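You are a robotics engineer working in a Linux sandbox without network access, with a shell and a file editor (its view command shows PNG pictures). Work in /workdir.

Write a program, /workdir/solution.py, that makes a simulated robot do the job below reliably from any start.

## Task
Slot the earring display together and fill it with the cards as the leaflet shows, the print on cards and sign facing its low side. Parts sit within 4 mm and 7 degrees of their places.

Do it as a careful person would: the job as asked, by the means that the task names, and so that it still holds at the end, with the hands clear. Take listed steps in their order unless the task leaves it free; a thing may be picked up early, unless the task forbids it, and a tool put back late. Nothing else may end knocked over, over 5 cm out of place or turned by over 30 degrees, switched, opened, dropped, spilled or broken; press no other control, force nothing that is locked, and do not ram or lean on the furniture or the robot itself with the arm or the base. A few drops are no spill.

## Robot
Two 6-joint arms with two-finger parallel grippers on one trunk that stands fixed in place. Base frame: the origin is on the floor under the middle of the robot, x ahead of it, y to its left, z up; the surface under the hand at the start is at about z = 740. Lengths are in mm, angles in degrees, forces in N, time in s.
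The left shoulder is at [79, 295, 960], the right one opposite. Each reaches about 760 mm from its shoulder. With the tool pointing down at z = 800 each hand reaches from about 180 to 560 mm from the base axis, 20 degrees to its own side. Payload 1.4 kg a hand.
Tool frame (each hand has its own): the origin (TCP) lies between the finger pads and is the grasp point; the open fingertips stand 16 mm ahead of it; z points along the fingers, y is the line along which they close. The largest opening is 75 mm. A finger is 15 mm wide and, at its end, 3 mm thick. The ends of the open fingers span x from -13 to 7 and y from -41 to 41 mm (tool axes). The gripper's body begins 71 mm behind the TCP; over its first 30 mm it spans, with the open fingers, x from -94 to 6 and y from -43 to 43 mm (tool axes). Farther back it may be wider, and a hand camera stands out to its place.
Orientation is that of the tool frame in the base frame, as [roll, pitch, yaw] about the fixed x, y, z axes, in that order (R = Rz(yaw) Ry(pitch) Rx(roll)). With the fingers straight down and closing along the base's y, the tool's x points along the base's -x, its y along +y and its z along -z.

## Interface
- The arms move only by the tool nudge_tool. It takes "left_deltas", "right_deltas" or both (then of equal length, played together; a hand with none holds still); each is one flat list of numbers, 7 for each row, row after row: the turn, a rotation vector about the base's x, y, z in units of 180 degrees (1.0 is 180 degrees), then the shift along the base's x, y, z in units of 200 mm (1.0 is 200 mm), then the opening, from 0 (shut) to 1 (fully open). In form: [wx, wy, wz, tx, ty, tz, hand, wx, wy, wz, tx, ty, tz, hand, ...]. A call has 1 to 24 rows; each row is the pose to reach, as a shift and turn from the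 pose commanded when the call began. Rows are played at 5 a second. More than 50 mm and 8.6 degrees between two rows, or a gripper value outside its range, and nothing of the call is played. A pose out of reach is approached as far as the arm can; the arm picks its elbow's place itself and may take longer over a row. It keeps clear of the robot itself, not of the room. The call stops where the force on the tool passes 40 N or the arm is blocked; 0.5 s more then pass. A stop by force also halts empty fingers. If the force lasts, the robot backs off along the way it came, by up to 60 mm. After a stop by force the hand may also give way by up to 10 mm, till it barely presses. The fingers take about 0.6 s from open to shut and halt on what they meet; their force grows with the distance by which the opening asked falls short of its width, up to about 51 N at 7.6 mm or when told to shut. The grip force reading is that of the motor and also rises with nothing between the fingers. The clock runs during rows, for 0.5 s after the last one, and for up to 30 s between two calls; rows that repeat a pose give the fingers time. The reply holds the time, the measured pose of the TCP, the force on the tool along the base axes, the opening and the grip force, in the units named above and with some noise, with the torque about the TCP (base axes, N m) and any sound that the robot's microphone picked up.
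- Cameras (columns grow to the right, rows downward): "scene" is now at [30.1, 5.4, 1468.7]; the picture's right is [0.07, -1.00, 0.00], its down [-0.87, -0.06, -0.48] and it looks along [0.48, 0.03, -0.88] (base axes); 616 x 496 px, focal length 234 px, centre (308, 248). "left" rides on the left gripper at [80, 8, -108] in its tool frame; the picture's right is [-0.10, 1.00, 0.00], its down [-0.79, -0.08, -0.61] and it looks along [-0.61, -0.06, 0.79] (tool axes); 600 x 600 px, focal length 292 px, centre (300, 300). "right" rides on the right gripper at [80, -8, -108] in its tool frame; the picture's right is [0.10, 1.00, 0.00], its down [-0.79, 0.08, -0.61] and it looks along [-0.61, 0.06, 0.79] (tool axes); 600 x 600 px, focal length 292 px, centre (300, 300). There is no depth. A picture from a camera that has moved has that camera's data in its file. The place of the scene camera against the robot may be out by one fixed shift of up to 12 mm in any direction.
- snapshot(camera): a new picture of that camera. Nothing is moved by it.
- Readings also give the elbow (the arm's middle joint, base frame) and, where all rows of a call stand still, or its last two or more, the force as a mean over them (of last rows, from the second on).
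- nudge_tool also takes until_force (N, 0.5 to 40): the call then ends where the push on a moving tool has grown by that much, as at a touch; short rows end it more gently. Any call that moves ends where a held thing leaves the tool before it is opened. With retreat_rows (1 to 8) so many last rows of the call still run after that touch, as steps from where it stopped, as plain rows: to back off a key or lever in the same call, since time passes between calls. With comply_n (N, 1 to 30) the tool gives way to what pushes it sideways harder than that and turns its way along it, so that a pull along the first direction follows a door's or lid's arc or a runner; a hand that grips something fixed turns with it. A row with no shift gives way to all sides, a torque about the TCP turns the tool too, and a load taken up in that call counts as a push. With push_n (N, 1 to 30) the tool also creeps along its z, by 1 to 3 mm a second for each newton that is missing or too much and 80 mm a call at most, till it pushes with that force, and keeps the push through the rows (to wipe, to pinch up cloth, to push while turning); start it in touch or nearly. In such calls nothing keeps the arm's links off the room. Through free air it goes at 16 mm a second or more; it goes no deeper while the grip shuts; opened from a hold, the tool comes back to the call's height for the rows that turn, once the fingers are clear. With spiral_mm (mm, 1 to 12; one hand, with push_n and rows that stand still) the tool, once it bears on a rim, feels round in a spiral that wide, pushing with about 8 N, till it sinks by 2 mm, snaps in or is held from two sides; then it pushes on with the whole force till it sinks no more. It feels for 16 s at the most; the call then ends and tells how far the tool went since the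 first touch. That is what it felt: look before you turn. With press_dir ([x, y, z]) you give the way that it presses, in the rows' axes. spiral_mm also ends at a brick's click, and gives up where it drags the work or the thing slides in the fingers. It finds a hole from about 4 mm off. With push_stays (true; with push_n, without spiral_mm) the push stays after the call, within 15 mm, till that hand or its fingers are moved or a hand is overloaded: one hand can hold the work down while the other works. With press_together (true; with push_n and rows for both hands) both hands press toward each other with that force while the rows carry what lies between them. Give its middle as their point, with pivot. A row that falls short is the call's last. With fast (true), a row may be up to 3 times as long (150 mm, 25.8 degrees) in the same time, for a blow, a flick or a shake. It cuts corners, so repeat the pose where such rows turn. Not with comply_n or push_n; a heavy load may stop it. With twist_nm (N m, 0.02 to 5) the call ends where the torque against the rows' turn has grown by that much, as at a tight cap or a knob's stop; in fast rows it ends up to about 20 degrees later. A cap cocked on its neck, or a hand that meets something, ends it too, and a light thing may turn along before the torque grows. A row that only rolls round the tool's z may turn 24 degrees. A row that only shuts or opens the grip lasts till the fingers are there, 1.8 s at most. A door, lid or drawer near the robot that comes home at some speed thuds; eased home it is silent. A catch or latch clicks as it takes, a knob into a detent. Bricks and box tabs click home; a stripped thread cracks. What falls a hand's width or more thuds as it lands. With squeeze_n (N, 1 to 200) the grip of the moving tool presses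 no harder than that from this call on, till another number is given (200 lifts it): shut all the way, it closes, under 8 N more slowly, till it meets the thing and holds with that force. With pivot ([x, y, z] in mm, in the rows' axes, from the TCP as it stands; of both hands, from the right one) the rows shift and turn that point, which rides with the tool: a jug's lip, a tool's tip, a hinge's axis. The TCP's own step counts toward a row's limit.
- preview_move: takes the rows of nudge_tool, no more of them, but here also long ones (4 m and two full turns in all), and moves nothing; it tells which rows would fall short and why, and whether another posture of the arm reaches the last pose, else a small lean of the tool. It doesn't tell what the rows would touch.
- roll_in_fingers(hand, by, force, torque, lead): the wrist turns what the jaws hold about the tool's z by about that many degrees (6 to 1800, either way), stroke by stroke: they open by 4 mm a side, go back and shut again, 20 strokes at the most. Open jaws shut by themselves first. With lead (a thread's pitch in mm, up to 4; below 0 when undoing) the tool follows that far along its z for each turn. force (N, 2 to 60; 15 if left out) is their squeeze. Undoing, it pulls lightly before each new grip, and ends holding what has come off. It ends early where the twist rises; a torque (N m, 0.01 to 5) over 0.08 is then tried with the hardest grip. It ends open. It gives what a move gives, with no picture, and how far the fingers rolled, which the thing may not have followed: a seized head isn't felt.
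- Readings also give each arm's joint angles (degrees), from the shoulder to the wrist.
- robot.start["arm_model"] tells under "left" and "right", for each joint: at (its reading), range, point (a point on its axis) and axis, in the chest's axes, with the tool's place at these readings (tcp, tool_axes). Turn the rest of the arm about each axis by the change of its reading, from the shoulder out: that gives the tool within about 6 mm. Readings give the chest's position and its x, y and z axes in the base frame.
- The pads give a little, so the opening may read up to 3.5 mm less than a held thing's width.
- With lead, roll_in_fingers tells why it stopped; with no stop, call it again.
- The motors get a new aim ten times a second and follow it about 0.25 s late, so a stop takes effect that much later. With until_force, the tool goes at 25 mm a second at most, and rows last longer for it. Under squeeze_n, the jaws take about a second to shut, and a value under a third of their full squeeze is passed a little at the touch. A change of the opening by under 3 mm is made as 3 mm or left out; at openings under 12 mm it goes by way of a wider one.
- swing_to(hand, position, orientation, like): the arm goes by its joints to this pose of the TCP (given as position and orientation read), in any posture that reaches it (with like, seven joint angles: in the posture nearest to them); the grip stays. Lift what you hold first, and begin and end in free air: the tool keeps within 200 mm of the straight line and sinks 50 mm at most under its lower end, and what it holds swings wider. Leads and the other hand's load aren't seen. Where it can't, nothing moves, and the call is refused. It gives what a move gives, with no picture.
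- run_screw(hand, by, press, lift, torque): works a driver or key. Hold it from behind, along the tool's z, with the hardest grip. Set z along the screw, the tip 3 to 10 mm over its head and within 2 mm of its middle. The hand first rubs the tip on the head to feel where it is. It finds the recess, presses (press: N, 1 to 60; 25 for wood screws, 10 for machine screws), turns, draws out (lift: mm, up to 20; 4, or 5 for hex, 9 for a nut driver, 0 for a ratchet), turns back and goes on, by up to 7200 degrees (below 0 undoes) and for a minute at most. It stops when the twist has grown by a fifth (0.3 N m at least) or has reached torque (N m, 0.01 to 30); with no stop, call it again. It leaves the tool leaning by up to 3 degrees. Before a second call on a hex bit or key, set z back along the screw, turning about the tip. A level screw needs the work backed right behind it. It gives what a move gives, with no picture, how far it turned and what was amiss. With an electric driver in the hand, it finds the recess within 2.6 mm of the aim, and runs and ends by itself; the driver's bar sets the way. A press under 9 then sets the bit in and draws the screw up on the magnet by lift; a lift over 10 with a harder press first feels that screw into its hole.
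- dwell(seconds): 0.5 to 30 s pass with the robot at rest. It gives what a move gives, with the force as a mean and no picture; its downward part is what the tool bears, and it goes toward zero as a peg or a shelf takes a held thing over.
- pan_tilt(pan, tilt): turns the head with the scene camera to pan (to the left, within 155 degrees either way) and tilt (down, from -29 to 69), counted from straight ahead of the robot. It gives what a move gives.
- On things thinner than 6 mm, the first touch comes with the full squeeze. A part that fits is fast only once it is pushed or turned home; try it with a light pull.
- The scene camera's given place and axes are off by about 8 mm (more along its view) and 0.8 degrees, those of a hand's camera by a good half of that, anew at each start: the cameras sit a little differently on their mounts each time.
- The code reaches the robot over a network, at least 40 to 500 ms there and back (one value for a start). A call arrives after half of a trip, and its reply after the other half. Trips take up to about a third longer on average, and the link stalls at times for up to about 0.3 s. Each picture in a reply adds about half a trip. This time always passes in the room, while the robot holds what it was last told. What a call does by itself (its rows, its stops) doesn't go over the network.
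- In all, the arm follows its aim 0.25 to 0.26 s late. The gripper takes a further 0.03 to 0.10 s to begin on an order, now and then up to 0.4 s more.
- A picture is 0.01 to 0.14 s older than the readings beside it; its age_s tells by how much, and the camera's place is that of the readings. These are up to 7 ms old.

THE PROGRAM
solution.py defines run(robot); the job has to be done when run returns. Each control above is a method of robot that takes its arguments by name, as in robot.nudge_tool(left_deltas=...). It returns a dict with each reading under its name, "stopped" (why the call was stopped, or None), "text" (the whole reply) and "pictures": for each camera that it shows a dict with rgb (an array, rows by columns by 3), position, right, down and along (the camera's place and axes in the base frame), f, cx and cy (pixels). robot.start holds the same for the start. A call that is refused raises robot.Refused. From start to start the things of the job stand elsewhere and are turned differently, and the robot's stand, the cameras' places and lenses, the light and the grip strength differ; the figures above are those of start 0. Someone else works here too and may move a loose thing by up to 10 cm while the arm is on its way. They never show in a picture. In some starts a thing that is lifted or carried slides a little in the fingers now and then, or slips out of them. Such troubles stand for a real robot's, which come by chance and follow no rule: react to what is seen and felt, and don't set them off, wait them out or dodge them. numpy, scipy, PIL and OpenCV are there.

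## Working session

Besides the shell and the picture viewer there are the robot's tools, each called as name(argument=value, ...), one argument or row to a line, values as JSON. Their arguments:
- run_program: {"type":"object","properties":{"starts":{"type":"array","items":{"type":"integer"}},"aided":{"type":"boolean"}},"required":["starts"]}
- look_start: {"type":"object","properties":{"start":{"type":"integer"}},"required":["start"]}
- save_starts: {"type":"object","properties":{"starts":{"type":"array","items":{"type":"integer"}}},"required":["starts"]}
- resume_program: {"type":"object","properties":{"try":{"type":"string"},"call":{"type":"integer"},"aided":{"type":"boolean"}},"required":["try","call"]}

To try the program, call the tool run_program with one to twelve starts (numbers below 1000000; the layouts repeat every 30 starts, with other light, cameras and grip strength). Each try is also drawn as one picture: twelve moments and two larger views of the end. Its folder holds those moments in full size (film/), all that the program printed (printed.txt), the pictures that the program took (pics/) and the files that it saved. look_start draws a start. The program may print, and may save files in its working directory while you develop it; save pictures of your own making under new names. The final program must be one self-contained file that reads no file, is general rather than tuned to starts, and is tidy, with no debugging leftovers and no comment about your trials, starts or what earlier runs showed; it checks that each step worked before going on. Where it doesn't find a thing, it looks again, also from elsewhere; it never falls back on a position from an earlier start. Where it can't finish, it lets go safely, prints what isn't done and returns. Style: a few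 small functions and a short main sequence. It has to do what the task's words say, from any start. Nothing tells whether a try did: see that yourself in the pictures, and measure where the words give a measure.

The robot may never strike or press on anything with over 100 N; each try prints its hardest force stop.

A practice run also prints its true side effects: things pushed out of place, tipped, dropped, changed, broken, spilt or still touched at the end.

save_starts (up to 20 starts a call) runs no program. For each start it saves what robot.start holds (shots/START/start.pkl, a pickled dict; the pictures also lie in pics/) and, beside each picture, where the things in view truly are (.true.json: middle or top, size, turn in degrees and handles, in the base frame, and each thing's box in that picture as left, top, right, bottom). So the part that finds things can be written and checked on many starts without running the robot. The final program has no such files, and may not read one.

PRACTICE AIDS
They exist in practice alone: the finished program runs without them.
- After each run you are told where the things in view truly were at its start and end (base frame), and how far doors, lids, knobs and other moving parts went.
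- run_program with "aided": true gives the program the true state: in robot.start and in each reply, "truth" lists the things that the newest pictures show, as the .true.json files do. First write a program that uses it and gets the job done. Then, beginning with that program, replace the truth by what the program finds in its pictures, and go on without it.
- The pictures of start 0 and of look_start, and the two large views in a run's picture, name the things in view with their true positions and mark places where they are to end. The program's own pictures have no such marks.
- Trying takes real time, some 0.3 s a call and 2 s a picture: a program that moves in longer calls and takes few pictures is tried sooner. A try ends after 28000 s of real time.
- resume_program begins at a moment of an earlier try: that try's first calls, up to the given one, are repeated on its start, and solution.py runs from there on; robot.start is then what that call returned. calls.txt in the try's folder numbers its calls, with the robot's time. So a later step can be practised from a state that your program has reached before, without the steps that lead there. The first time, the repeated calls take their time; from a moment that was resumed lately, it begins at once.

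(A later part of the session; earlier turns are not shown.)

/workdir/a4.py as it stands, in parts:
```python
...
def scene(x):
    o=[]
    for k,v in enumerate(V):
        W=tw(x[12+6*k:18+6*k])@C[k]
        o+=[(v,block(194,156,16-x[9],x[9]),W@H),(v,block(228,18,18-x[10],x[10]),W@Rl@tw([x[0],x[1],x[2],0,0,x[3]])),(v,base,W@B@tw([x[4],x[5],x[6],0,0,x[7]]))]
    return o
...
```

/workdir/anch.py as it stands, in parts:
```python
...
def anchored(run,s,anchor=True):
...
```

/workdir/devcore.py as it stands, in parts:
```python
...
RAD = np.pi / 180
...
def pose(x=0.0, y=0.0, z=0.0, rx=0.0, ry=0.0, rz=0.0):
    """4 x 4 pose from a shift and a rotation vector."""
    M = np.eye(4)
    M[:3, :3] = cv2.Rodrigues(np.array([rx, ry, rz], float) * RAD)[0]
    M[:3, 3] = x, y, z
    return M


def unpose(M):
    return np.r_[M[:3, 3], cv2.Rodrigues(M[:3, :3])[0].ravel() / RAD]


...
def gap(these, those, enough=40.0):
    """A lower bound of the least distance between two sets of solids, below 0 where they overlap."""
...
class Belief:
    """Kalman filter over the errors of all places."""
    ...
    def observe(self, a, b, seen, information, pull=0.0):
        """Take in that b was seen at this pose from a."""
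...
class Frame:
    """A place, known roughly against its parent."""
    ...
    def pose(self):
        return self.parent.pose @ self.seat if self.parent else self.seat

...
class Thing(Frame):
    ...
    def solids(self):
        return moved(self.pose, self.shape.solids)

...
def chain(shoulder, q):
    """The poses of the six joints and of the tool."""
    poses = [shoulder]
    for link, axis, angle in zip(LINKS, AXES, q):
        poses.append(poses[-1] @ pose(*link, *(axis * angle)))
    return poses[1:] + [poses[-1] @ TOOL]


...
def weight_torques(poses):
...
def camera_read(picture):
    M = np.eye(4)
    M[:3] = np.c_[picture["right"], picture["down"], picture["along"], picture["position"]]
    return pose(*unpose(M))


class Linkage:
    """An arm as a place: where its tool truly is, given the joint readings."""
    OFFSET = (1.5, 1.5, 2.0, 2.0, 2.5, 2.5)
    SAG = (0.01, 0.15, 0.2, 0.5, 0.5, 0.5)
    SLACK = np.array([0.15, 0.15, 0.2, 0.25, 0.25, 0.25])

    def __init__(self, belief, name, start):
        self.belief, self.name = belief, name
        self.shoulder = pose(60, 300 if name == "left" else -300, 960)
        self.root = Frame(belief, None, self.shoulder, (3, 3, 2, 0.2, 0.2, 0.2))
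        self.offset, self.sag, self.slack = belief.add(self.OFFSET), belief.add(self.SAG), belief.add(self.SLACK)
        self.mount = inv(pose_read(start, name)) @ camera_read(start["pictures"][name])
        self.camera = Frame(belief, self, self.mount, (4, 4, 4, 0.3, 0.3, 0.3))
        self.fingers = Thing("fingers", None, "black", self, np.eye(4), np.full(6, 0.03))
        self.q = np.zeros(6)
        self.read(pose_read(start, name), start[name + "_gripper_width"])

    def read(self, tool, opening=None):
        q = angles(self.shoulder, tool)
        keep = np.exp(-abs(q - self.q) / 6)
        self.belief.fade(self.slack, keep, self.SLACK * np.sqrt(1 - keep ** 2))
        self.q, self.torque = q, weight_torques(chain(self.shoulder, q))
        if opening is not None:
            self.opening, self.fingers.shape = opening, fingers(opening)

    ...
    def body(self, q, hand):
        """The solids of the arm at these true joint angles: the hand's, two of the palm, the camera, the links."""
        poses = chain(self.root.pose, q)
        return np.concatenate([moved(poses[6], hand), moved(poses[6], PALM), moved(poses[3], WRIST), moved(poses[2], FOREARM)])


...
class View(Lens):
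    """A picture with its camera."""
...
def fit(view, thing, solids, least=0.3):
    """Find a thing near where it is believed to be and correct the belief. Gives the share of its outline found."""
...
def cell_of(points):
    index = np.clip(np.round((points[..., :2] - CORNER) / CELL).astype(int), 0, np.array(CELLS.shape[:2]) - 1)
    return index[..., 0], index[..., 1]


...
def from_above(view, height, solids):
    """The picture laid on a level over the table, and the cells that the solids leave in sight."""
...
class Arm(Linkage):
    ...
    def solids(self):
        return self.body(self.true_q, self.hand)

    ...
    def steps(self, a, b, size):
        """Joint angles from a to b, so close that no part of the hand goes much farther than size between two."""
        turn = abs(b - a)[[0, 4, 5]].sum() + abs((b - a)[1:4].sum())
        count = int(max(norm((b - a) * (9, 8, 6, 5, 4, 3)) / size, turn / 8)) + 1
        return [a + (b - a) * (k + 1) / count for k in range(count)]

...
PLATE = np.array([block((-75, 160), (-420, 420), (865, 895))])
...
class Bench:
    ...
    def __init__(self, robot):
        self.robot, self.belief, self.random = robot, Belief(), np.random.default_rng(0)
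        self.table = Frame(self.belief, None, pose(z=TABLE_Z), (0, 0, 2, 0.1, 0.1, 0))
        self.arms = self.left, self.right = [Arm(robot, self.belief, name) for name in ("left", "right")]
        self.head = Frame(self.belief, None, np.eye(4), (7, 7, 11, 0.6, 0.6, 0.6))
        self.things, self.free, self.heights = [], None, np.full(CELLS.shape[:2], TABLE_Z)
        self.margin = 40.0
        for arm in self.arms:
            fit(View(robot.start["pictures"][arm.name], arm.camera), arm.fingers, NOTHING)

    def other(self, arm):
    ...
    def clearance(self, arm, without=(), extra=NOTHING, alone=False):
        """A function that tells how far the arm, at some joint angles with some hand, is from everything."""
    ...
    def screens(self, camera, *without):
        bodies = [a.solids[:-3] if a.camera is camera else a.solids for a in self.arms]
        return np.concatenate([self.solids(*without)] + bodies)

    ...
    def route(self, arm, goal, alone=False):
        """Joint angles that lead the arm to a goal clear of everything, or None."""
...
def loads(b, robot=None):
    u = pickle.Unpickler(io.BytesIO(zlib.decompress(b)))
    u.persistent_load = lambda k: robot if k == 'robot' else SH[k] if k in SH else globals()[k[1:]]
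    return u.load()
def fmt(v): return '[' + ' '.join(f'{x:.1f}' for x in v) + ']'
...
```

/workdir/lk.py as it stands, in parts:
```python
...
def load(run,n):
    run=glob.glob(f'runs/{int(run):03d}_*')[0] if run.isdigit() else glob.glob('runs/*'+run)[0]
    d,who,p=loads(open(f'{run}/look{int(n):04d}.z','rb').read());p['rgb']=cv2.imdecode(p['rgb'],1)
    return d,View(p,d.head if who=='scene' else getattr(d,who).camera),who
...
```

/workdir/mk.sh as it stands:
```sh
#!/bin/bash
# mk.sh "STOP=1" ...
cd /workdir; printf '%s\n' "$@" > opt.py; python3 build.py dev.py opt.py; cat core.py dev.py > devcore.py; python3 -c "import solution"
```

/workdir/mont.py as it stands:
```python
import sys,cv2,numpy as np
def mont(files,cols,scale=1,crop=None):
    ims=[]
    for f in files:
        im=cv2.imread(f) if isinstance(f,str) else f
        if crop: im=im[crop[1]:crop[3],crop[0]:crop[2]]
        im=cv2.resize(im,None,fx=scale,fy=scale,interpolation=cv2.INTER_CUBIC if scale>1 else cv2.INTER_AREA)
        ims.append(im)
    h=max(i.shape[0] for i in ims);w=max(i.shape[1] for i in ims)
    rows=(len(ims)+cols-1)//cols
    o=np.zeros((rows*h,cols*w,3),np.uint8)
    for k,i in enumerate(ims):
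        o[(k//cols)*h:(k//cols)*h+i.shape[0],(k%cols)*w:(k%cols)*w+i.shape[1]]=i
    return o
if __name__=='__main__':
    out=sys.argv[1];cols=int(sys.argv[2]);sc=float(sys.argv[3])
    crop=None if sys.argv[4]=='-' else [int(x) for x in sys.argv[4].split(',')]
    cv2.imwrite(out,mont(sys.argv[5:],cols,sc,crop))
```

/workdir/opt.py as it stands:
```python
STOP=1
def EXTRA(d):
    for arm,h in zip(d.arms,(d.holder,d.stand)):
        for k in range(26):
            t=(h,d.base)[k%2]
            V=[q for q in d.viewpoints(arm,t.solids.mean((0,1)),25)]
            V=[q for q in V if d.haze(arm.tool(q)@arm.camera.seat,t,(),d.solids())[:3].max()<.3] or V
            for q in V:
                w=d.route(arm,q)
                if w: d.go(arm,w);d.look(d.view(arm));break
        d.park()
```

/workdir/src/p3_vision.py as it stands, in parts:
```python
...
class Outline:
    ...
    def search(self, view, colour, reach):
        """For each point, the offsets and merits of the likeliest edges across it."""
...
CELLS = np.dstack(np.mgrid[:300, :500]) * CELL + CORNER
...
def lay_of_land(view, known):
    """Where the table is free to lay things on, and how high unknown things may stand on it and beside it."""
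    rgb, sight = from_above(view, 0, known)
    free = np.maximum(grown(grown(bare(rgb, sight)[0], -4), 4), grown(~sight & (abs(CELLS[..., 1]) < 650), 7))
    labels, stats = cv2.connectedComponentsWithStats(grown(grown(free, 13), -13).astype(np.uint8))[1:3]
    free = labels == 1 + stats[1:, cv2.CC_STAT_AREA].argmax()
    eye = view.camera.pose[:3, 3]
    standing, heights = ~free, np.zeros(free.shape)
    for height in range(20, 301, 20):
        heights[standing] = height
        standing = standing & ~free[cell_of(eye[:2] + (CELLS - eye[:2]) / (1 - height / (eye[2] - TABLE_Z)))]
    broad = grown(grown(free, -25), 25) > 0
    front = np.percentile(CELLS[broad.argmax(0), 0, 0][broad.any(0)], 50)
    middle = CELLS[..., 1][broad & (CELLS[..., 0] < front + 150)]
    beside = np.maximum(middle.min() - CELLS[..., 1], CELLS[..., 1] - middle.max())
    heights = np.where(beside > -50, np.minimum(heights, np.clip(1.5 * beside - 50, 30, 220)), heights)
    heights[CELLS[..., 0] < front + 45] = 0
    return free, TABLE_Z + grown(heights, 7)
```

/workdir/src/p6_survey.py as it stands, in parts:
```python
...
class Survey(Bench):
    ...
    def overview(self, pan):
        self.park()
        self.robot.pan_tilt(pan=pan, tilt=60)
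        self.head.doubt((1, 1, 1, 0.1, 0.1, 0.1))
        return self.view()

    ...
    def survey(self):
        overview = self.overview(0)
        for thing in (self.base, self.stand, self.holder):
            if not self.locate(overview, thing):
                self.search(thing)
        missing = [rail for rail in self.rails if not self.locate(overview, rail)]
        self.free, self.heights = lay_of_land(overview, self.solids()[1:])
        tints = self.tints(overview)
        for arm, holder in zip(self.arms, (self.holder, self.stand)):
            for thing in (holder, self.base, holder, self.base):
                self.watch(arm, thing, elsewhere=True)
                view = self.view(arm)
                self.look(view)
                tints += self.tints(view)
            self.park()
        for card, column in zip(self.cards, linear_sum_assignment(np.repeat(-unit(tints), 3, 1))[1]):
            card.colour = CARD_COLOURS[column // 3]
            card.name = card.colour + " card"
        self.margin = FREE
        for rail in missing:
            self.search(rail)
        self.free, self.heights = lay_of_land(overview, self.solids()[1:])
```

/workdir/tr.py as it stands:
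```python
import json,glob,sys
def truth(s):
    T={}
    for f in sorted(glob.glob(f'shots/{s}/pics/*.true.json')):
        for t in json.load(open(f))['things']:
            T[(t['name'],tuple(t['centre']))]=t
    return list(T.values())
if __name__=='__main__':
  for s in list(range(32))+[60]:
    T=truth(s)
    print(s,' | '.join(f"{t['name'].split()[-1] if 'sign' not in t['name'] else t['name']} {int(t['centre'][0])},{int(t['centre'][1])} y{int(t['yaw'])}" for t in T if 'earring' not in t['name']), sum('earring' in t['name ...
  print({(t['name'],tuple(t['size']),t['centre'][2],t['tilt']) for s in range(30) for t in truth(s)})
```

```bash
cd /workdir && cat > m1.py <<'E'
from anch import *
run=sys.argv[1];s=int(run.split('start')[1])
Linkage.SLACK=Linkage.SLACK*2
for d,a,v,r in anchored(run,s): pass
fin=d;out=[]
for d,a,v,r in anchored(run,s):
    B=Belief();tb=Frame(B,None,np.eye(4),np.zeros(6));cam=Frame(B,None,a.camera.pose,(4,4,4,1,1,1));v.camera=cam;sol=d.screens(a.camera)
    T=[Thing(t.name,t.shape,t.colour,tb,t.pose,(.2,.2,.1,.03,.03,.05)) for t in [fin.base,fin.stand,fin.holder]+fin.rails+fin.sides]
    sol=np.concatenate([fin.solids(),sol[len(d.solids()):]])
    for t in T: fit(v,t,sol,.45)
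    out.append((a.name,a.q.copy(),cam.pose,B.P[np.ix_(cam.index,cam.index)],a.camera.seat,a.mount))
pickle.dump(out,open(f'v/m{s}.pkl','wb'))
E
python3 m1.py runs/012_start13; cat > m2.py <<'E'
from devcore import *
from scipy.optimize import least_squares
D=pickle.load(open(f'v/m{sys.argv[1]}.pkl','rb'))
for n in('left','right'):
    V=[o for o in D if o[0]==n and np.sqrt(o[3].diagonal()[:3]).max()<1.5];sh=pose(60,300 if n=='left' else -300,960)
    print(n,len(V));Q=np.array([o[1] for o in V]);TQ=np.array([weight_torques(chain(sh,q)) for q in Q])
    def model(P,q,tq):
        g=lambda k,n=6:P.get(k,np.zeros(n))
        e=g('off')+g('sag')*tq+g('gain')*(q-Q.mean(0))/50+g('back')*np.tanh(tq/.1)+g('s1')*np.sin(q*RAD)+g('c1')*np.cos(q*RAD)
        A=chain(sh@pose(*g('root')),q+e)[-1];R=chain(sh,q)[-1]
        A[:3,3]+=g('undo',1)*(R-chain(sh,q+g('off'))[-1])[:3,3]
        A[:3,3]+=chain(sh,q)[3][:3,:3]@g('l4',3)+chain(sh,q)[2][:3,:3]@g('l3',3)+chain(sh,q)[1][:3,:3]@g('l2',3)
        return A@V[0][5]@pose(*g('cam'))
    SG=dict(off=[3]*6,cam=[10]*3+[1]*3,sag=[.01,.3,.3,1,1,1],root=[15]*3+[.3]*3,undo=[3],gain=[1]*6,back=[.5]*6,s1=[1]*6,c1=[1]*6,l4=[10]*3,l3=[10]*3,l2=[10]*3)
    for keys in ['off cam sag','off cam sag root','off cam sag undo','off cam sag l4','off cam sag root undo','off cam sag root gain','off cam sag root back','off cam sag root s1 c1','off cam sag root l2 l3 l4']:
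        keys=keys.split();ix=np.cumsum([0]+[len(SG[k]) for k in keys]);sg=np.concatenate([SG[k] for k in keys])
        un=lambda x:{k:(x*sg)[a:b] for k,a,b in zip(keys,ix,ix[1:])}
        E=lambda x:np.array([unpose(inv(model(un(x),o[1],t))@o[2]) for o,t in zip(V,TQ)])
        r=least_squares(lambda x:np.r_[(E(x)/(1,1,1,.2,.2,.2)).ravel(),x],np.zeros(len(sg)))
        print(' ',keys[3:],round(2*r.cost),E(r.x).std(0),{k:fmt(v) for k,v in un(r.x).items() if k not in('cam',)})
E
python3 m2.py 13
```

```text
left 31
  [] 1108 [3.13 2.76 3.51 0.34 0.21 0.27] {'off': '[0.4 2.6 -3.6 3.5 0.7 1.2]', 'sag': '[0.0 -0.1 0.3 0.0 0.1 -0.4]'}
  ['root'] 50 [0.41 0.48 0.63 0.08 0.1  0.08] {'off': '[-0.1 -0.3 0.2 3.6 0.2 0.7]', 'sag': '[0.0 0.0 -0.0 0.4 1.1 -0.2]', 'root': '[13.9 -1.6 -4.6 0.2 -0.5 -0.0]'}
  ['undo'] 1006 [2.88 2.82 3.32 0.31 0.21 0.25] {'off': '[0.8 2.1 -2.0 3.6 0.7 1.5]', 'sag': '[-0.0 -0.1 0.0 0.2 0.4 -0.1]', 'undo': '[0.3]'}
  ['l4'] 966 [2.85 2.88 3.22 0.29 0.19 0.22] {'off': '[0.5 0.9 -2.2 3.6 0.7 1.3]', 'sag': '[0.0 -0.1 0.3 0.1 0.6 -0.2]', 'l4': '[-7.7 -0.3 -1.0]'}
  ['root', 'undo'] 49 [0.4  0.49 0.62 0.08 0.1  0.08] {'off': '[-0.1 -0.2 0.1 3.6 0.2 0.7]', 'sag': '[-0.0 0.0 -0.0 0.4 1.1 -0.2]', 'root': '[14.0 -1.7 -4.5 0.2 -0.5 -0.0]', 'undo': '[-0.0]'}
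  ['root', 'gain'] 48 [0.4  0.47 0.62 0.08 0.1  0.08] {'off': '[-0.1 -0.1 0.3 3.5 0.3 0.7]', 'sag': '[0.0 0.0 -0.0 0.5 0.5 -0.2]', 'root': '[14.0 -1.7 -4.7 0.2 -0.5 -0.0]', 'gain': '[-0.0 0.1 -0.1 0.0 -0.3 0.0]'}
  ['root', 'back'] 47 [0.41 0.48 0.65 0.06 0.1  0.08] {'off': '[-0.1 -0.2 0.3 3.5 0.2 0.7]', 'sag': '[0.0 0.0 -0.0 0.4 0.6 -0.1]', 'root': '[14.0 -1.5 -4.6 0.2 -0.5 -0.0]', 'back': '[-0.0 -0.0 0.0 0.1 0.2 -0.1]'}
  ['root', 's1', 'c1'] 47 [0.39 0.46 0.61 0.08 0.1  0.08] {'off': '[-0.3 -0.3 0.7 3.3 0.2 0.8]', 'sag': '[0.0 0.0 -0.1 0.5 0.5 -0.2]', 'root': '[14.0 -1.7 -4.7 0.2 -0.5 -0.0]', 's1': '[-0.1 -0.0 -0.2 0.2 -0.3 0.0]', 'c1': '[0.1 0.1 0.2 0.2 -0.0 -0.0]'}
  ['root', 'l2', 'l3', 'l4'] 47 [0.4  0.45 0.6  0.08 0.1  0.08] {'off': '[-0.1 0.2 0.8 2.5 0.2 0.7]', 'sag': '[-0.0 0.0 -0.0 0.5 1.1 -0.2]', 'root': '[14.2 -2.0 -4.4 0.2 -0.5 -0.0]', 'l2': '[-1.8 0.0 -0.5]', 'l3': '[-4.7 0.0 -1.6]', 'l4': '[0.2 0.0 0.6]'}
right 30
  [] 1289 [3.1  3.47 2.89 0.4  0.35 0.37] {'off': '[-0.3 4.5 -12.6 4.2 -1.8 -2.3]', 'sag': '[0.0 -0.2 2.0 -2.2 -0.0 0.8]'}
  ['root'] 85 [0.79 0.59 0.62 0.07 0.13 0.1 ] {'off': '[0.3 0.1 -0.1 4.2 -1.2 -1.8]', 'sag': '[0.0 0.1 0.0 0.7 1.5 0.4]', 'root': '[17.9 3.3 -3.7 0.1 -1.0 0.0]'}
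  ['undo'] 1104 [2.83 2.83 3.28 0.36 0.36 0.36] {'off': '[-1.1 3.6 -1.4 2.8 -1.6 -2.9]', 'sag': '[0.0 -0.1 -0.1 -0.2 0.8 1.2]', 'undo': '[0.5]'}
  ['l4'] 766 [2.89 1.59 2.72 0.2  0.27 0.24] {'off': '[-0.6 -0.2 -11.6 4.8 -1.5 -2.6]', 'sag': '[-0.0 0.0 2.4 -1.4 1.3 1.2]', 'l4': '[-14.6 0.9 5.2]'}
  ['root', 'undo'] 82 [0.7  0.6  0.63 0.07 0.13 0.1 ] {'off': '[0.3 0.2 0.3 4.2 -1.2 -1.8]', 'sag': '[-0.0 0.1 -0.1 0.7 1.5 0.4]', 'root': '[18.8 3.8 -3.6 0.1 -1.0 -0.0]', 'undo': '[-0.1]'}
  ['root', 'gain'] 62 [0.57 0.53 0.58 0.08 0.09 0.09] {'off': '[0.3 0.7 -0.5 3.9 -1.2 -1.8]', 'sag': '[0.0 -0.0 0.2 0.7 0.4 0.1]', 'root': '[17.7 3.3 -3.2 0.1 -1.0 0.0]', 'gain': '[-0.2 0.3 -0.3 -0.0 -0.4 -0.1]'}
  ['root', 'back'] 77 [0.76 0.59 0.63 0.07 0.13 0.08] {'off': '[0.3 0.1 -0.0 4.1 -1.2 -1.8]', 'sag': '[0.0 0.1 0.0 0.4 0.2 0.1]', 'root': '[17.7 3.4 -3.0 0.1 -1.0 0.0]', 'back': '[0.0 -0.0 0.0 0.1 0.3 0.3]'}
  ['root', 's1', 'c1'] 59 [0.53 0.52 0.56 0.07 0.09 0.09] {'off': '[0.9 0.1 0.3 3.3 -1.1 -1.8]', 'sag': '[-0.0 0.0 0.1 0.6 0.4 0.2]', 'root': '[17.7 3.3 -3.1 0.1 -1.0 0.0]', 's1': '[-0.6 -0.2 -0.5 0.4 -0.6 -0.1]', 'c1': '[-0.4 0.2 0.4 0.4 -0.1 0.0]'}
  ['root', 'l2', 'l3', 'l4'] 72 [0.56 0.57 0.6  0.08 0.12 0.1 ] {'off': '[0.3 0.3 0.5 2.8 -1.3 -1.8]', 'sag': '[0.0 0.1 0.1 0.7 1.5 0.3]', 'root': '[18.6 5.0 -4.4 0.2 -1.0 0.0]', 'l2': '[-0.7 -0.3 -2.0]', 'l3': '[-6.1 -0.3 -2.9]', 'l4': '[-0.1 -0.3 -1.0]'}
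```

```bash
cd /workdir && python3 - <<'E'
s=open('src/p2_belief.py').read()
s=s.replace("(3, 3, 2, 0.2, 0.2, 0.2))","(12, 10, 6, 0.4, 0.6, 0.1))").replace("OFFSET = (1.5, 1.5, 2.0, 2.0, 2.5, 2.5)","OFFSET = (0.7, 1.0, 1.0, 2.5, 2.2, 2.5)")
s=s.replace("SAG = (0.01, 0.15, 0.2, 0.5, 0.5, 0.5)","SAG = (0.01, 0.1, 0.15, 0.6, 1.0, 0.5)").replace("[0.15, 0.15, 0.2, 0.25, 0.25, 0.25]","[0.1, 0.1, 0.12, 0.2, 0.25, 0.25]")
s=s.replace("(4, 4, 4, 0.3, 0.3, 0.3))","(4, 4, 6, 0.3, 0.3, 0.3))")
open('src/p2_belief.py','w').write(s)
s=open('src/p5_bench.py').read()
s=s.replace('''        for arm in self.arms:
            fit(View(robot.start''','''        for arm in self.arms:
            self.belief.observe(self.table, arm, inv(self.table.pose) @ arm.pose, np.diag([0.06, 0.06, 0.06, 0, 0, 0]))
            fit(View(robot.start''')
open('src/p5_bench.py','w').write(s)
E
./mk.sh STOP=1; cat > x.py <<'E'
from devcore import *
d,k,n=loads(open('runs/012_start4/ckfail.z','rb').read())
a=d.left;c=d.clearance(a);print(a.true_q,c(a.true_q,a.hand),c(a.rest,a.hand),d.right.true_q,a.pose[:3,3])
print([round(c(x,a.hand)) for x in a.steps(a.true_q,a.rest,40)])
print([round(gap(a.body(x,a.hand),d.solids())) for x in a.steps(a.true_q,a.rest,40)])
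for i in range(3): print(d.route(a,a.rest))
E
python3 x.py; tail -22 runs/012_start4/log.txt | head -8
```

```text
[-56.81  37.28  87.23  12.63   6.37  20.8 ] 50.0 25.614261498688393 [-54.97  -8.35  98.04  72.11  -0.24   0.12] [ 389.1  -140.39  878.27]
[50, 50, 50, 50, 50, 50, 50, 50, 50, 50, 50, 50, 50, 50, 50, 50, 50, -39, -34, -10, -5, -20, -36, -15, -31, -26, 22, 26]
[40, 40, 40, 40, 40, 40, 40, 40, 40, 40, 40, 40, 40, 40, 40, 40, 40, 40, 40, 40, 40, 40, 40, 40, 40, 40, 40, 40]
[array([-54.65,  17.01,  82.87,  37.1 ,   4.89,  22.4 ]), array([-0.81, 19.03, 59.79, 70.75,  3.14, 10.48]), array([55.53, -2.93, 78.46, 86.47, -0.16,  0.51]), array([55., -8., 98., 72.,  0.,  0.])]
None
[array([-50.85,  17.18,  71.95,  47.67,   2.3 ,  25.17]), array([53.33, -6.93, 80.29, 88.65,  0.52, -1.59]), array([55., -8., 98., 72.,  0.,  0.])]
 9 t36 go left n3 q[-42.8 11.8 120.0 21.1 35.9 -86.2] err[-0.1 0.0 0.7 0.1 -0.0 -0.4] bias[0.2 -0.0 -0.2 -0.0 -0.2 0.3]
 10 t36 look left holder82 rail83
 12 t44 go left n1 q[-60.6 62.8 34.7 53.5 19.6 -40.0] err[0.2 0.2 -1.0 0.4 -0.0 -0.1] bias[0.1 -0.1 0.3 -0.3 -0.2 0.3]
 13 t44 look left stand83 base85 holder87 side71 side67 sign60
 14 t50 go left n1 q[-28.2 28.1 94.9 31.8 10.5 -68.7] err[-0.2 -0.1 0.3 -0.4 -0.3 0.2] bias[0.1 -0.1 0.1 -0.2 -0.1 0.2]
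 15 t50 look left holder74 base85
 16 t56 go left n1 q[-57.7 37.2 87.1 12.4 6.3 20.1] err[0.5 -0.2 0.5 -0.3 -0.3 0.1] bias[-0.1 0.1 -0.1 -0.1 0.1 0.2]
 17 t56 look left stand80 base78 rail74 side58 side53 sign67
```

```bash
cd /workdir && cat > hm.py <<'E'
from devcore import *
from mont import mont
from PIL import Image
import glob,json
ims=[]
for f in sys.argv[1:]:
    d,k,n=loads(open(f,'rb').read());g=sorted(glob.glob(os.path.dirname(f)+'/pics/*scene.png'))[1];p=json.load(open(g[:-4]+'.json'));p['rgb']=np.array(Image.open(g))[...,:3]
    d.head.local=camera_read(p);im=from_above(View(p,d.head),0,PLATE)[0].astype(np.uint8)[...,::-1].copy();im[~d.free]=im[~d.free]//2+np.array([0,0,60],np.uint8)
    for t in d.things: cv2.polylines(im,[np.array(cell_of(t.solids[0,[0,2,6,4]]))[::-1].T.astype(np.int32)],True,(0,255,255))
    ims.append(np.r_[im[::-1,::-1],cv2.applyColorMap(((d.heights-740)*.8).astype(np.uint8),2)[::-1,::-1]])
cv2.imwrite('v/a.png',mont(ims,min(3,len(ims))))
E
python3 hm.py runs/012_start4/ckfail.z runs/011_start{13,23}/ck01.z
```

```text
(no output)
```

View /workdir/v/a.png

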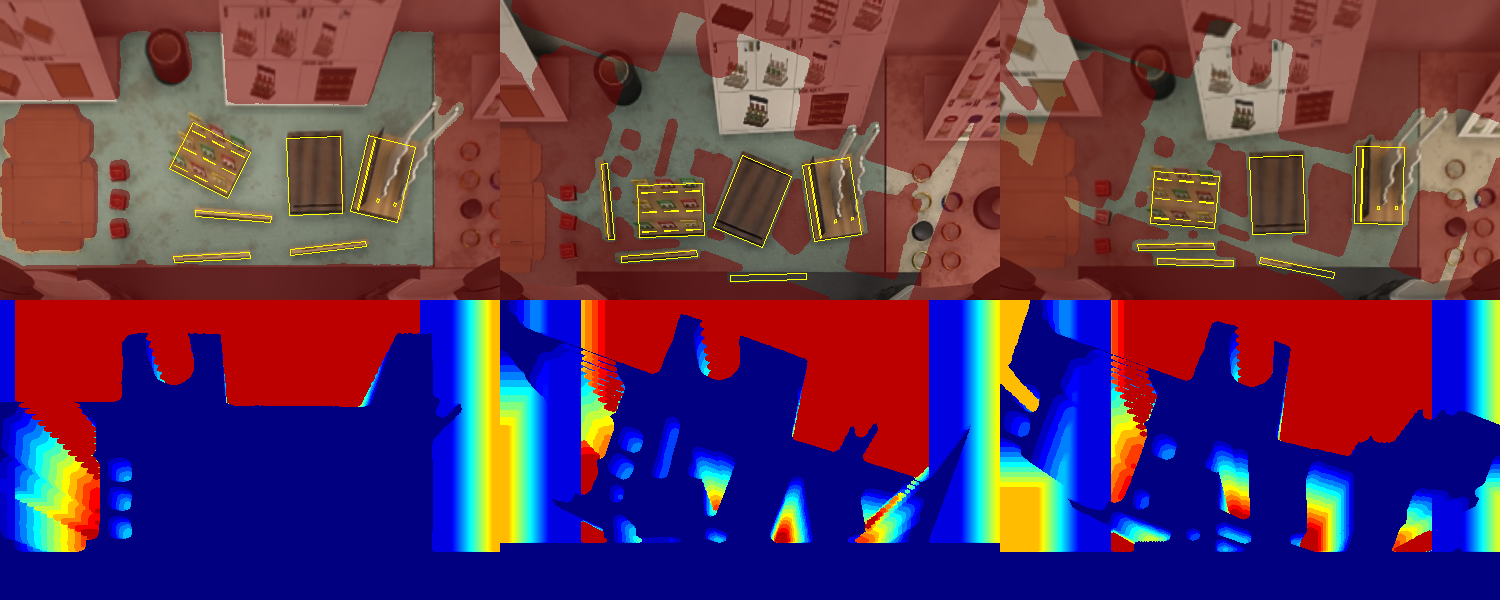

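```bash
cd /workdir && python3 - <<'E'
s=open('src/p3_vision.py').read()
s=s.replace('''    heights[CELLS[..., 0] < front + 45] = 0
''','''    heights = np.minimum(heights, np.maximum(0.5 * CELLS[..., 0], 200))
    heights[CELLS[..., 0] < front + 45] = 0
''')
open('src/p3_vision.py','w').write(s)
s=open('src/p6_survey.py').read()
s=s.replace('''            self.search(rail)
        self.free, self.heights = lay_of_land(overview, self.solids()[1:])
''','''            self.search(rail)
        self.free, self.heights = lay_of_land(self.overview(0), self.solids()[1:])
''')
open('src/p6_survey.py','w').write(s)
E
./mk.sh STOP=4
```

```text
(no output)
```

run_program(
  starts=[0,4,9],
)

```text
start 0: the program ran to its end; ended at 400 s after 200 calls; force stops 0; side effects: none; picture: runs/013_start0/film.png
truly, at the start (base frame, mm): display base middle [545.0, -68.0, 751.0], turned 180.0 degrees; stepped side middle [492.0, -315.0, 834.0], turned -119.0 degrees; stepped side middle [467.0, -361.0, 834.0], turned -119.0 degrees; slotted rail middle [368.0, 364.0, 749.0], turned 31.0 degrees; slotted rail middle [291.0, -85.0, 749.0], turned -82.0 degrees; slotted rail middle [366.0, -6.0, 749.0], turned -96.0 degrees; green earring card middle [510.0, 166.0, 775.0], turned -104.0 degrees; green earring card middle [471.0, 244.0, 775.0], turned -104.0 degrees; green earring card middle [550.0, 88.0, 775.0], turned -104.0 degrees; yellow earring card middle [438.0, 116.0, 775.0], turned -104.0 degrees; yellow earring card middle [583.0, 215.0, 775.0], turned -104.0 degrees; yellow earring card middle [527.0, 230.0, 775.0], turned -104.0 degrees; red earring card middle [567.0, 151.0, 775.0], turned -104.0 degrees; red earring card middle [494.0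, 102.0, 775.0], turned -104.0 degrees; red earring card middle [454.0, 180.0, 775.0], turned -104.0 degrees; card holder middle [514.0, 165.0, 748.0], turned -104.0 degrees
truly, at the end (base frame, mm): display base middle [386.0, -59.0, 751.0], turned -120.0 degrees; stepped side middle [435.0, 28.0, 838.0], turned -120.0 degrees; stepped side middle [336.0, -146.0, 836.0], turned -120.0 degrees; slotted rail middle [368.0, 364.0, 749.0], turned 31.0 degrees; slotted rail middle [334.0, 213.0, 749.0], turned -117.0 degrees; slotted rail middle [551.0, 329.0, 749.0], turned -5.0 degrees; green earring card middle [510.0, 166.0, 775.0], turned -104.0 degrees; green earring card middle [471.0, 244.0, 775.0], turned -104.0 degrees; green earring card middle [550.0, 88.0, 775.0], turned -104.0 degrees; yellow earring card middle [438.0, 116.0, 775.0], turned -104.0 degrees; yellow earring card middle [583.0, 215.0, 775.0], turned -104.0 degrees; yellow earring card middle [527.0, 230.0, 775.0], turned -104.0 degrees; red earring card middle [567.0, 151.0, 775.0], turned -104.0 degrees; red earring card middle [494.0, 102.0, 775.0], turned -104.0 degrees; red earring card middle [454.0, 180.0, 775.0], turned -104.0 degrees; blue sign middle [517.0, -270.0, 768.0], turned 151.0 degrees
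done 4 t 398 real 433

start 4: the program ran to its end; ended at 282 s after 156 calls; force stops 0; side effects: none; picture: runs/013_start4/film.png
truly, at the start (base frame, mm): display base middle [462.0, -201.0, 751.0], turned 2.0 degrees; stepped side middle [451.0, -406.0, 834.0], turned -104.0 degrees; stepped side middle [439.0, -456.0, 834.0], turned -104.0 degrees; slotted rail middle [218.0, 110.0, 749.0], turned -87.0 degrees; slotted rail middle [244.0, -239.0, 749.0], turned 97.0 degrees; slotted rail middle [341.0, 43.0, 749.0], turned -95.0 degrees; green earring card middle [506.0, 114.0, 775.0], turned -117.0 degrees; green earring card middle [485.0, 199.0, 775.0], turned -117.0 degrees; green earring card middle [528.0, 29.0, 775.0], turned -117.0 degrees; yellow earring card middle [425.0, 82.0, 775.0], turned -117.0 degrees; yellow earring card middle [588.0, 146.0, 775.0], turned -117.0 degrees; yellow earring card middle [537.0, 173.0, 775.0], turned -117.0 degrees; red earring card middle [558.0, 87.0, 775.0], turned -117.0 degrees; red earring card middle [476.0, 55.0, 775.0], turned -117.0 degrees; red earring card middle [455.0, 141.0, 775.0], turned -117.0 degrees; blue sign middle [464.0, -355.0, 768.0], turned 166.0 degrees
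truly, at the end (base frame, mm): display base middle [328.0, -92.0, 751.0], turned 62.0 degrees; stepped side middle [376.0, -4.0, 838.0], turned -118.0 degrees; stepped side middle [439.0, -456.0, 834.0], turned -104.0 degrees; slotted rail middle [218.0, 110.0, 749.0], turned -87.0 degrees; slotted rail middle [259.0, -392.0, 749.0], turned -87.0 degrees; slotted rail middle [423.0, 290.0, 749.0], turned 28.0 degrees; green earring card middle [506.0, 114.0, 775.0], turned -117.0 degrees; green earring card middle [485.0, 199.0, 775.0], turned -117.0 degrees; green earring card middle [528.0, 29.0, 775.0], turned -117.0 degrees; yellow earring card middle [425.0, 82.0, 775.0], turned -117.0 degrees; yellow earring card middle [588.0, 146.0, 775.0], turned -117.0 degrees; yellow earring card middle [537.0, 173.0, 775.0], turned -117.0 degrees; red earring card middle [558.0, 87.0, 775.0], turned -117.0 degrees; red earring card middle [476.0, 55.0, 775.0], turned -117.0 degrees; red earring card middle [455.0, 141.0, 775.0], turned -117.0 degrees; blue sign middle [464.0, -355.0, 768.0], turned 166.0 degrees
FAILED in 3 side 2 Trouble('the side is out of reach')

start 9: the program ran to its end; ended at 359 s after 194 calls; force stops 0; side effects: none; picture: runs/013_start9/film.png
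truly, at the start (base frame, mm): display base middle [484.0, -21.0, 751.0], turned 9.0 degrees; stepped side middle [447.0, -218.0, 834.0], turned -94.0 degrees; stepped side middle [443.0, -270.0, 834.0], turned -94.0 degrees; slotted rail middle [245.0, 274.0, 749.0], turned -96.0 degrees; slotted rail middle [282.0, -131.0, 749.0], turned 99.0 degrees; slotted rail middle [323.0, 190.0, 749.0], turned -91.0 degrees; green earring card middle [431.0, 266.0, 775.0], turned -86.0 degrees; green earring card middle [369.0, 328.0, 775.0], turned -86.0 degrees; green earring card middle [494.0, 205.0, 775.0], turned -86.0 degrees; yellow earring card middle [378.0, 196.0, 775.0], turned -86.0 degrees; yellow earring card middle [484.0, 336.0, 775.0], turned -86.0 degrees; yellow earring card middle [426.0, 332.0, 775.0], turned -86.0 degrees; red earring card middle [489.0, 271.0, 775.0], turned -86.0 degrees; red earring card middle [436.0, 201.0, 775.0], turned -86.0 degrees; red earring card middle [373.0, 262.0, 775.0], turned -86.0 degrees; blue sign middle [450.0, -166.0, 768.0], turned 176.0 degrees
truly, at the end (base frame, mm): display base middle [360.0, 9.0, 751.0], turned 89.0 degrees; stepped side middle [361.0, 109.0, 838.0], turned -91.0 degrees; stepped side middle [359.0, -91.0, 836.0], turned -91.0 degrees; slotted rail middle [245.0, 274.0, 749.0], turned -96.0 degrees; slotted rail middle [248.0, -207.0, 749.0], turned -80.0 degrees; slotted rail middle [463.0, 426.0, 749.0], turned 5.0 degrees; green earring card middle [431.0, 266.0, 775.0], turned -86.0 degrees; green earring card middle [369.0, 328.0, 775.0], turned -86.0 degrees; yellow earring card middle [378.0, 196.0, 775.0], turned -86.0 degrees; yellow earring card middle [484.0, 336.0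, 775.0], turned -86.0 degrees; yellow earring card middle [426.0, 332.0, 775.0], turned -86.0 degrees; red earring card middle [373.0, 262.0, 775.0], turned -86.0 degrees; blue sign middle [450.0, -166.0, 768.0], turned 176.0 degrees; panel holder middle [447.0, -218.0, 749.0], turned -94.0 degrees; card holder middle [435.0, 267.0, 748.0], turned -86.0 degrees; leaflet middle [763.0, 5.0, 873.0], turned -91.0 degrees
done 4 t 358 real 380
```

```bash
cd /workdir && sed -n '/STEP 1/,$p' runs/013_start0/log.txt | grep -v " go " | cut -c1-170
```

```text
STEP 1 the base call 30 t 89.5 real 72 cpu 10
 30 t90 choose_path [385.4 -54.9 61.7] n27 rails2
 30 t90 plan rail left [0.0 0.0 20.0] tilt-0 flip1 lean0
 30 t90 plan rail left [0.0 0.0 20.0] tilt-0 flip1 lean0
 34 t107 look left stand85 base90 rail85 rail89 side74 side69 sign70
 36 t110 look left stand86 base89 rail85 rail88 side70 side71 sign75
 41 t117 settle left [-1.7 0.6 -0.7 -0.1 -0.3 0.1]
 43 t120 settle left [-0.5 -0.2 -0.0 0.0 0.1 0.2]
 44 t121 close_on rail True w17.3 off[0.4 -0.0 -0.0 -0.0 0.1 0.0]
 49 t134 look left stand85 base63 holder91 rail90 rail88 rail*90 side65 side49 sign73
 50 t136 settle left [0.1 1.4 -1.4 0.4 -0.1 0.1]
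 55 t142 look left stand86 base64 holder88 rail90 rail84 rail85 side64 side65 sign70
 55 t142 plan rail left [0.0 0.0 20.0] tilt-15 flip1 lean0
 55 t142 plan rail left [0.0 0.0 20.0] tilt-15 flip1 lean0
 58 t152 look left stand86 base74 rail88 side59 side66 sign70
 60 t154 look left stand84 base76 rail84 side62 side67 sign71
 61 t156 settle left [0.7 -0.3 0.5 0.0 0.2 0.2]
 63 t159 settle left [-0.2 0.7 -0.4 -0.1 0.1 0.0]
 64 t161 close_on rail True w17.3 off[0.1 0.0 -0.5 -0.0 0.1 -0.0]
 69 t174 look left holder91 rail90 rail*86
 70 t176 settle left [0.9 0.4 -0.4 0.1 -0.2 0.2]
 75 t182 look left holder88 rail86
 75 t182 hauling left [-112.0 0.0 29.0] 27/27
 80 t194 look left stand86 base84 sign74
 82 t196 look left stand87 base86 sign72
 83 t198 settle left [-0.7 0.6 0.7 -0.4 -0.1 -0.1]
 84 t199 settle left [-0.1 0.1 -0.6 0.1 0.2 0.0]
 85 t201 close_on base True w12.4 off[-0.1 -0.0 -0.5 -0.0 -0.0 -0.0]
 86 t202 pull left [-0.6 11.2 -0.9 -1.2 -1.1 0.6] F[5.4 -1.6 2.0]
 87 t204 pull left [-1.6 11.2 -0.9 -2.2 -0.7 -0.2] F[5.4 -0.8 2.2]
 88 t205 pull left [-1.5 7.3 -0.7 -1.9 -0.4 0.2] F[6.7 -1.2 3.6]
 89 t207 pull left [-0.8 5.3 -0.9 -0.9 0.2 0.1] F[4.6 -0.8 2.7]
 90 t208 pull left [0.6 0.6 -1.3 -0.3 0.4 0.5] F[5.6 -0.6 2.7]
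 91 t209 pull left [0.4 0.3 -1.3 -0.0 0.1 0.3] F[5.4 -0.1 3.0]
 92 t211 pull left [-0.2 -0.0 -0.6 -0.0 0.1 -0.1] F[5.6 0.6 3.4]
 93 t212 pull left [-0.1 0.7 -1.0 0.1 -0.4 -0.0] F[4.5 0.7 3.8]
 94 t213 pull left [-0.5 0.9 -0.6 -0.3 -0.2 -0.2] F[6.6 -0.8 4.2]
 95 t214 pull left [-0.2 0.3 -0.5 -0.1 0.2 -0.1] F[6.1 1.2 3.9]
 96 t216 pull left [-0.4 0.9 -0.7 -0.2 -0.1 0.1] F[5.1 -0.5 4.9]
 97 t217 pull left [-0.6 1.6 -0.5 -0.5 0.1 0.1] F[6.1 -0.2 4.6]
 98 t218 pull left [-0.6 0.7 -0.5 -0.3 -0.3 -0.1] F[5.4 0.5 4.2]
 99 t220 pull left [-0.3 -0.2 -0.4 -0.2 -0.1 0.2] F[6.5 -0.1 5.9]
 100 t221 pull left [-0.3 1.2 -0.5 0.0 0.1 0.1] F[5.3 -0.1 4.9]
 101 t222 pull left [4.3 -8.4 -2.0 1.3 0.6 1.2] F[4.3 -0.1 3.6]
 102 t224 pull left [7.7 -11.9 -2.9 2.4 1.7 1.1] F[0.7 3.1 5.2]
 103 t225 pull left [6.9 -11.6 -2.4 2.3 1.5 0.2] F[-1.1 3.1 6.1]
 104 t227 pull left [5.3 -8.3 -1.4 1.7 1.4 -0.3] F[-2.6 2.3 7.6]
 105 t228 pull left [3.9 -6.7 -0.6 1.2 0.7 -0.0] F[-4.5 2.6 7.5]
 106 t230 pull left [2.4 -5.3 -0.4 0.7 0.4 0.2] F[-4.5 1.8 7.0]
 107 t231 pull left [-1.1 -3.4 1.3 0.3 0.0 -0.4] F[-6.1 4.8 7.5]
 108 t233 pull left [-1.5 -2.6 1.4 0.5 -0.7 0.4] F[-5.3 1.6 5.9]
 109 t234 pull left [-5.9 1.9 2.7 -0.1 -1.4 -1.0] F[-2.8 -0.2 4.9]
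 110 t236 pull left [-3.6 0.9 1.8 -0.1 -0.7 0.6] F[-2.1 -0.8 4.1]
 111 t237 pull left [-2.7 1.1 1.6 -0.1 -0.6 0.1] F[-2.7 2.3 2.8]
 112 t239 pull left [-1.3 1.1 0.5 -0.0 -0.3 0.2] F[-0.5 -2.9 2.6]
 116 t243 look left stand82 base76 sign68
STEP 2 side 1 call 116 t 242.8 real 242 cpu 20
 116 t243 plan side right [22.0 0.0 88.0] tilt39 flip0 lean0
 122 t265 look right stand62 side62 side51 sign60
 124 t269 look right stand66 side64 side51 sign64
 125 t271 settle right [0.2 0.3 0.3 -0.2 -0.2 0.0]
 126 t272 settle right [-0.9 0.8 0.5 -0.1 -0.1 0.0]
 127 t274 close_on side True w5.4 off[-1.2 0.0 -0.1 0.0 0.1 0.0]
 134 t298 look left stand80 base80 holder0 side*53 side50 sign74
 135 t298 look right stand79 holder57 base49 side*49 side69 sign68
 135 t298 offset [-2.6 0.1 21.0 -0.5 0.1 0.2] F[-1.0 -0.5 -0.6] lead[-0.2 0.3 0.6 -0.7 -0.4 -0.1]
 135 t298 inspect off[-2.6 0.1 21.0 -0.5 0.1 0.2] sd[0.3 0.2 0.2 0.1 0.1 0.1]
 139 t305 settle right [0.1 0.0 0.5 -0.1 -0.0 -0.2]
 140 t306 offset [-0.3 -0.1 9.8 0.2 -0.0 0.0] F[-1.8 -2.1 0.5] lead[-0.1 0.8 -0.1 0.1 0.3 -0.2]
 142 t309 pull right [-1.8 0.0 -1.8 -0.3 -0.1 0.2] F[-0.1 1.1 3.7]
 143 t309 look left stand68 base80 holder38 side*61 side54 sign73
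 144 t309 look right stand78 holder69 base62 side*46 side61 sign75
 144 t309 offset [-0.9 0.0 0.9 0.2 -0.2 0.2] F[-0.1 1.1 3.7] lead[-0.3 2.2 0.0 -0.8 0.4 0.1]
 144 t309 inspect off[-0.9 0.0 0.9 0.2 -0.2 0.2] sd[0.2 0.1 0.1 0.1 0.1 0.1]
 144 t309 offset [-0.9 0.0 0.9 0.2 -0.2 0.2] F[-0.1 1.1 3.7] lead[-0.3 2.2 0.0 -0.8 0.4 0.1]
 148 t316 look left stand72 base82 holder45 side63 side56 sign70
 149 t316 look right stand79 holder63 base68 side61 side38 sign64
 149 t316 offset [0.3 0.1 1.2 0.1 -0.2 0.2]
STEP 3 side 2 call 149 t 316.0 real 324 cpu 24
 149 t316 plan side right [22.0 0.0 88.0] tilt39 flip0 lean0
 153 t327 look right stand77 side53 sign66
 155 t331 look right stand73 side52 sign71
 156 t333 settle right [-0.2 0.1 1.0 0.1 -0.2 0.0]
 157 t334 settle right [0.3 -0.5 0.2 -0.2 -0.1 0.1]
 158 t336 close_on side True w5.4 off[-0.0 0.0 0.4 0.0 0.1 0.0]
 164 t355 look left stand85 base66 side*64 side66 sign70
 165 t355 look right stand76 base79 side*51 sign56 side42
 165 t355 offset [-1.7 1.7 21.7 -0.3 0.2 -0.4] F[-0.1 -0.2 -0.4] lead[-0.2 0.3 0.4 -0.4 0.2 -0.3]
 165 t355 inspect off[-1.7 1.7 21.7 -0.3 0.2 -0.4] sd[0.3 0.1 0.2 0.1 0.1 0.1]
 166 t358 settle right [0.4 -0.2 -0.9 0.1 0.0 -0.0]
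 167 t360 offset [0.6 1.1 12.3 0.4 -0.1 0.1] F[-1.2 -0.9 1.1] lead[0.2 0.9 0.1 0.1 -0.2 0.3]
 169 t362 pull right [-7.9 2.0 -8.9 -0.2 -1.9 -0.8] F[-11.5 1.8 23.4]
 170 t362 look left stand84 base70 side*62 side69 sign66
 171 t362 look right stand77 base78 side*40 sign55 side30
 171 t362 offset [1.1 1.3 11.5 -0.7 -0.7 0.9] F[-11.5 1.8 23.4] lead[-1.5 4.5 2.1 -4.7 2.8 1.0]
 171 t362 inspect off[1.1 1.3 11.5 -0.7 -0.7 0.9] sd[0.3 0.1 0.2 0.1 0.1 0.1]
 171 t362 offset [1.1 1.3 11.5 -0.7 -0.7 0.9] F[-11.5 1.8 23.4] lead[-1.5 4.5 2.1 -4.7 2.8 1.0]
 174 t367 look left stand85 base68 side*61 side69 sign71
 175 t367 look right stand73 base70 side*50 sign49 side0
 175 t367 offset [-2.4 0.4 15.9 -0.3 0.4 -0.1] F[-0.4 0.1 -2.7] lead[-0.4 -0.7 -0.0 0.1 0.3 0.1]
 175 t367 inspect off[-2.4 0.4 15.9 -0.3 0.4 -0.1] sd[0.3 0.1 0.2 0.1 0.1 0.1]
 183 t379 settle right [0.3 0.9 0.1 0.2 0.0 -0.0]
 184 t380 offset [1.0 2.4 13.4 0.4 -0.2 0.1] F[-0.6 -0.3 2.1] lead[0.2 0.9 0.5 -0.2 -0.3 0.2]
 187 t383 look left stand84 base69 side*64 side69 sign70
 188 t383 look right stand75 base78 side*50 sign64 side59
 188 t383 offset [-0.7 -1.3 16.0 -0.3 0.1 0.0] F[0.3 -0.8 -1.8] lead[-0.1 -1.0 -0.2 0.1 0.0 0.0]
 188 t383 inspect off[-0.7 -1.3 16.0 -0.3 0.1 0.0] sd[0.3 0.1 0.2 0.1 0.1 0.1]
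 190 t387 settle right [-0.4 -0.1 -0.8 0.1 0.2 -0.2]
 191 t388 offset [-0.8 -0.4 11.5 -0.2 0.1 0.2] F[-0.5 0.3 1.4] lead[0.2 0.6 0.4 -0.5 -0.4 -0.0]
 193 t391 pull right [-0.9 -0.4 -0.8 0.1 -0.1 -0.1] F[-2.1 -0.8 4.8]
 194 t391 look left stand84 base70 side*67 side68 sign69
 195 t391 look right stand75 base77 side*44 sign53
 195 t391 offset [-1.0 -0.1 -1.0 -0.3 0.1 -0.1] F[-2.1 -0.8 4.8] lead[-0.3 0.9 0.8 -1.7 0.1 -0.0]
 195 t391 inspect off[-1.0 -0.1 -1.0 -0.3 0.1 -0.1] sd[0.3 0.1 0.2 0.1 0.1 0.1]
 195 t391 offset [-1.0 -0.1 -1.0 -0.3 0.1 -0.1] F[-2.1 -0.8 4.8] lead[-0.3 0.9 0.8 -1.7 0.1 -0.0]
 199 t398 look left stand81 base70 side66 side67 sign72
 200 t398 look right stand76 base79 side48 sign71 side43
 200 t398 offset [-0.3 0.1 -0.9 -0.1 0.2 -0.0]
```

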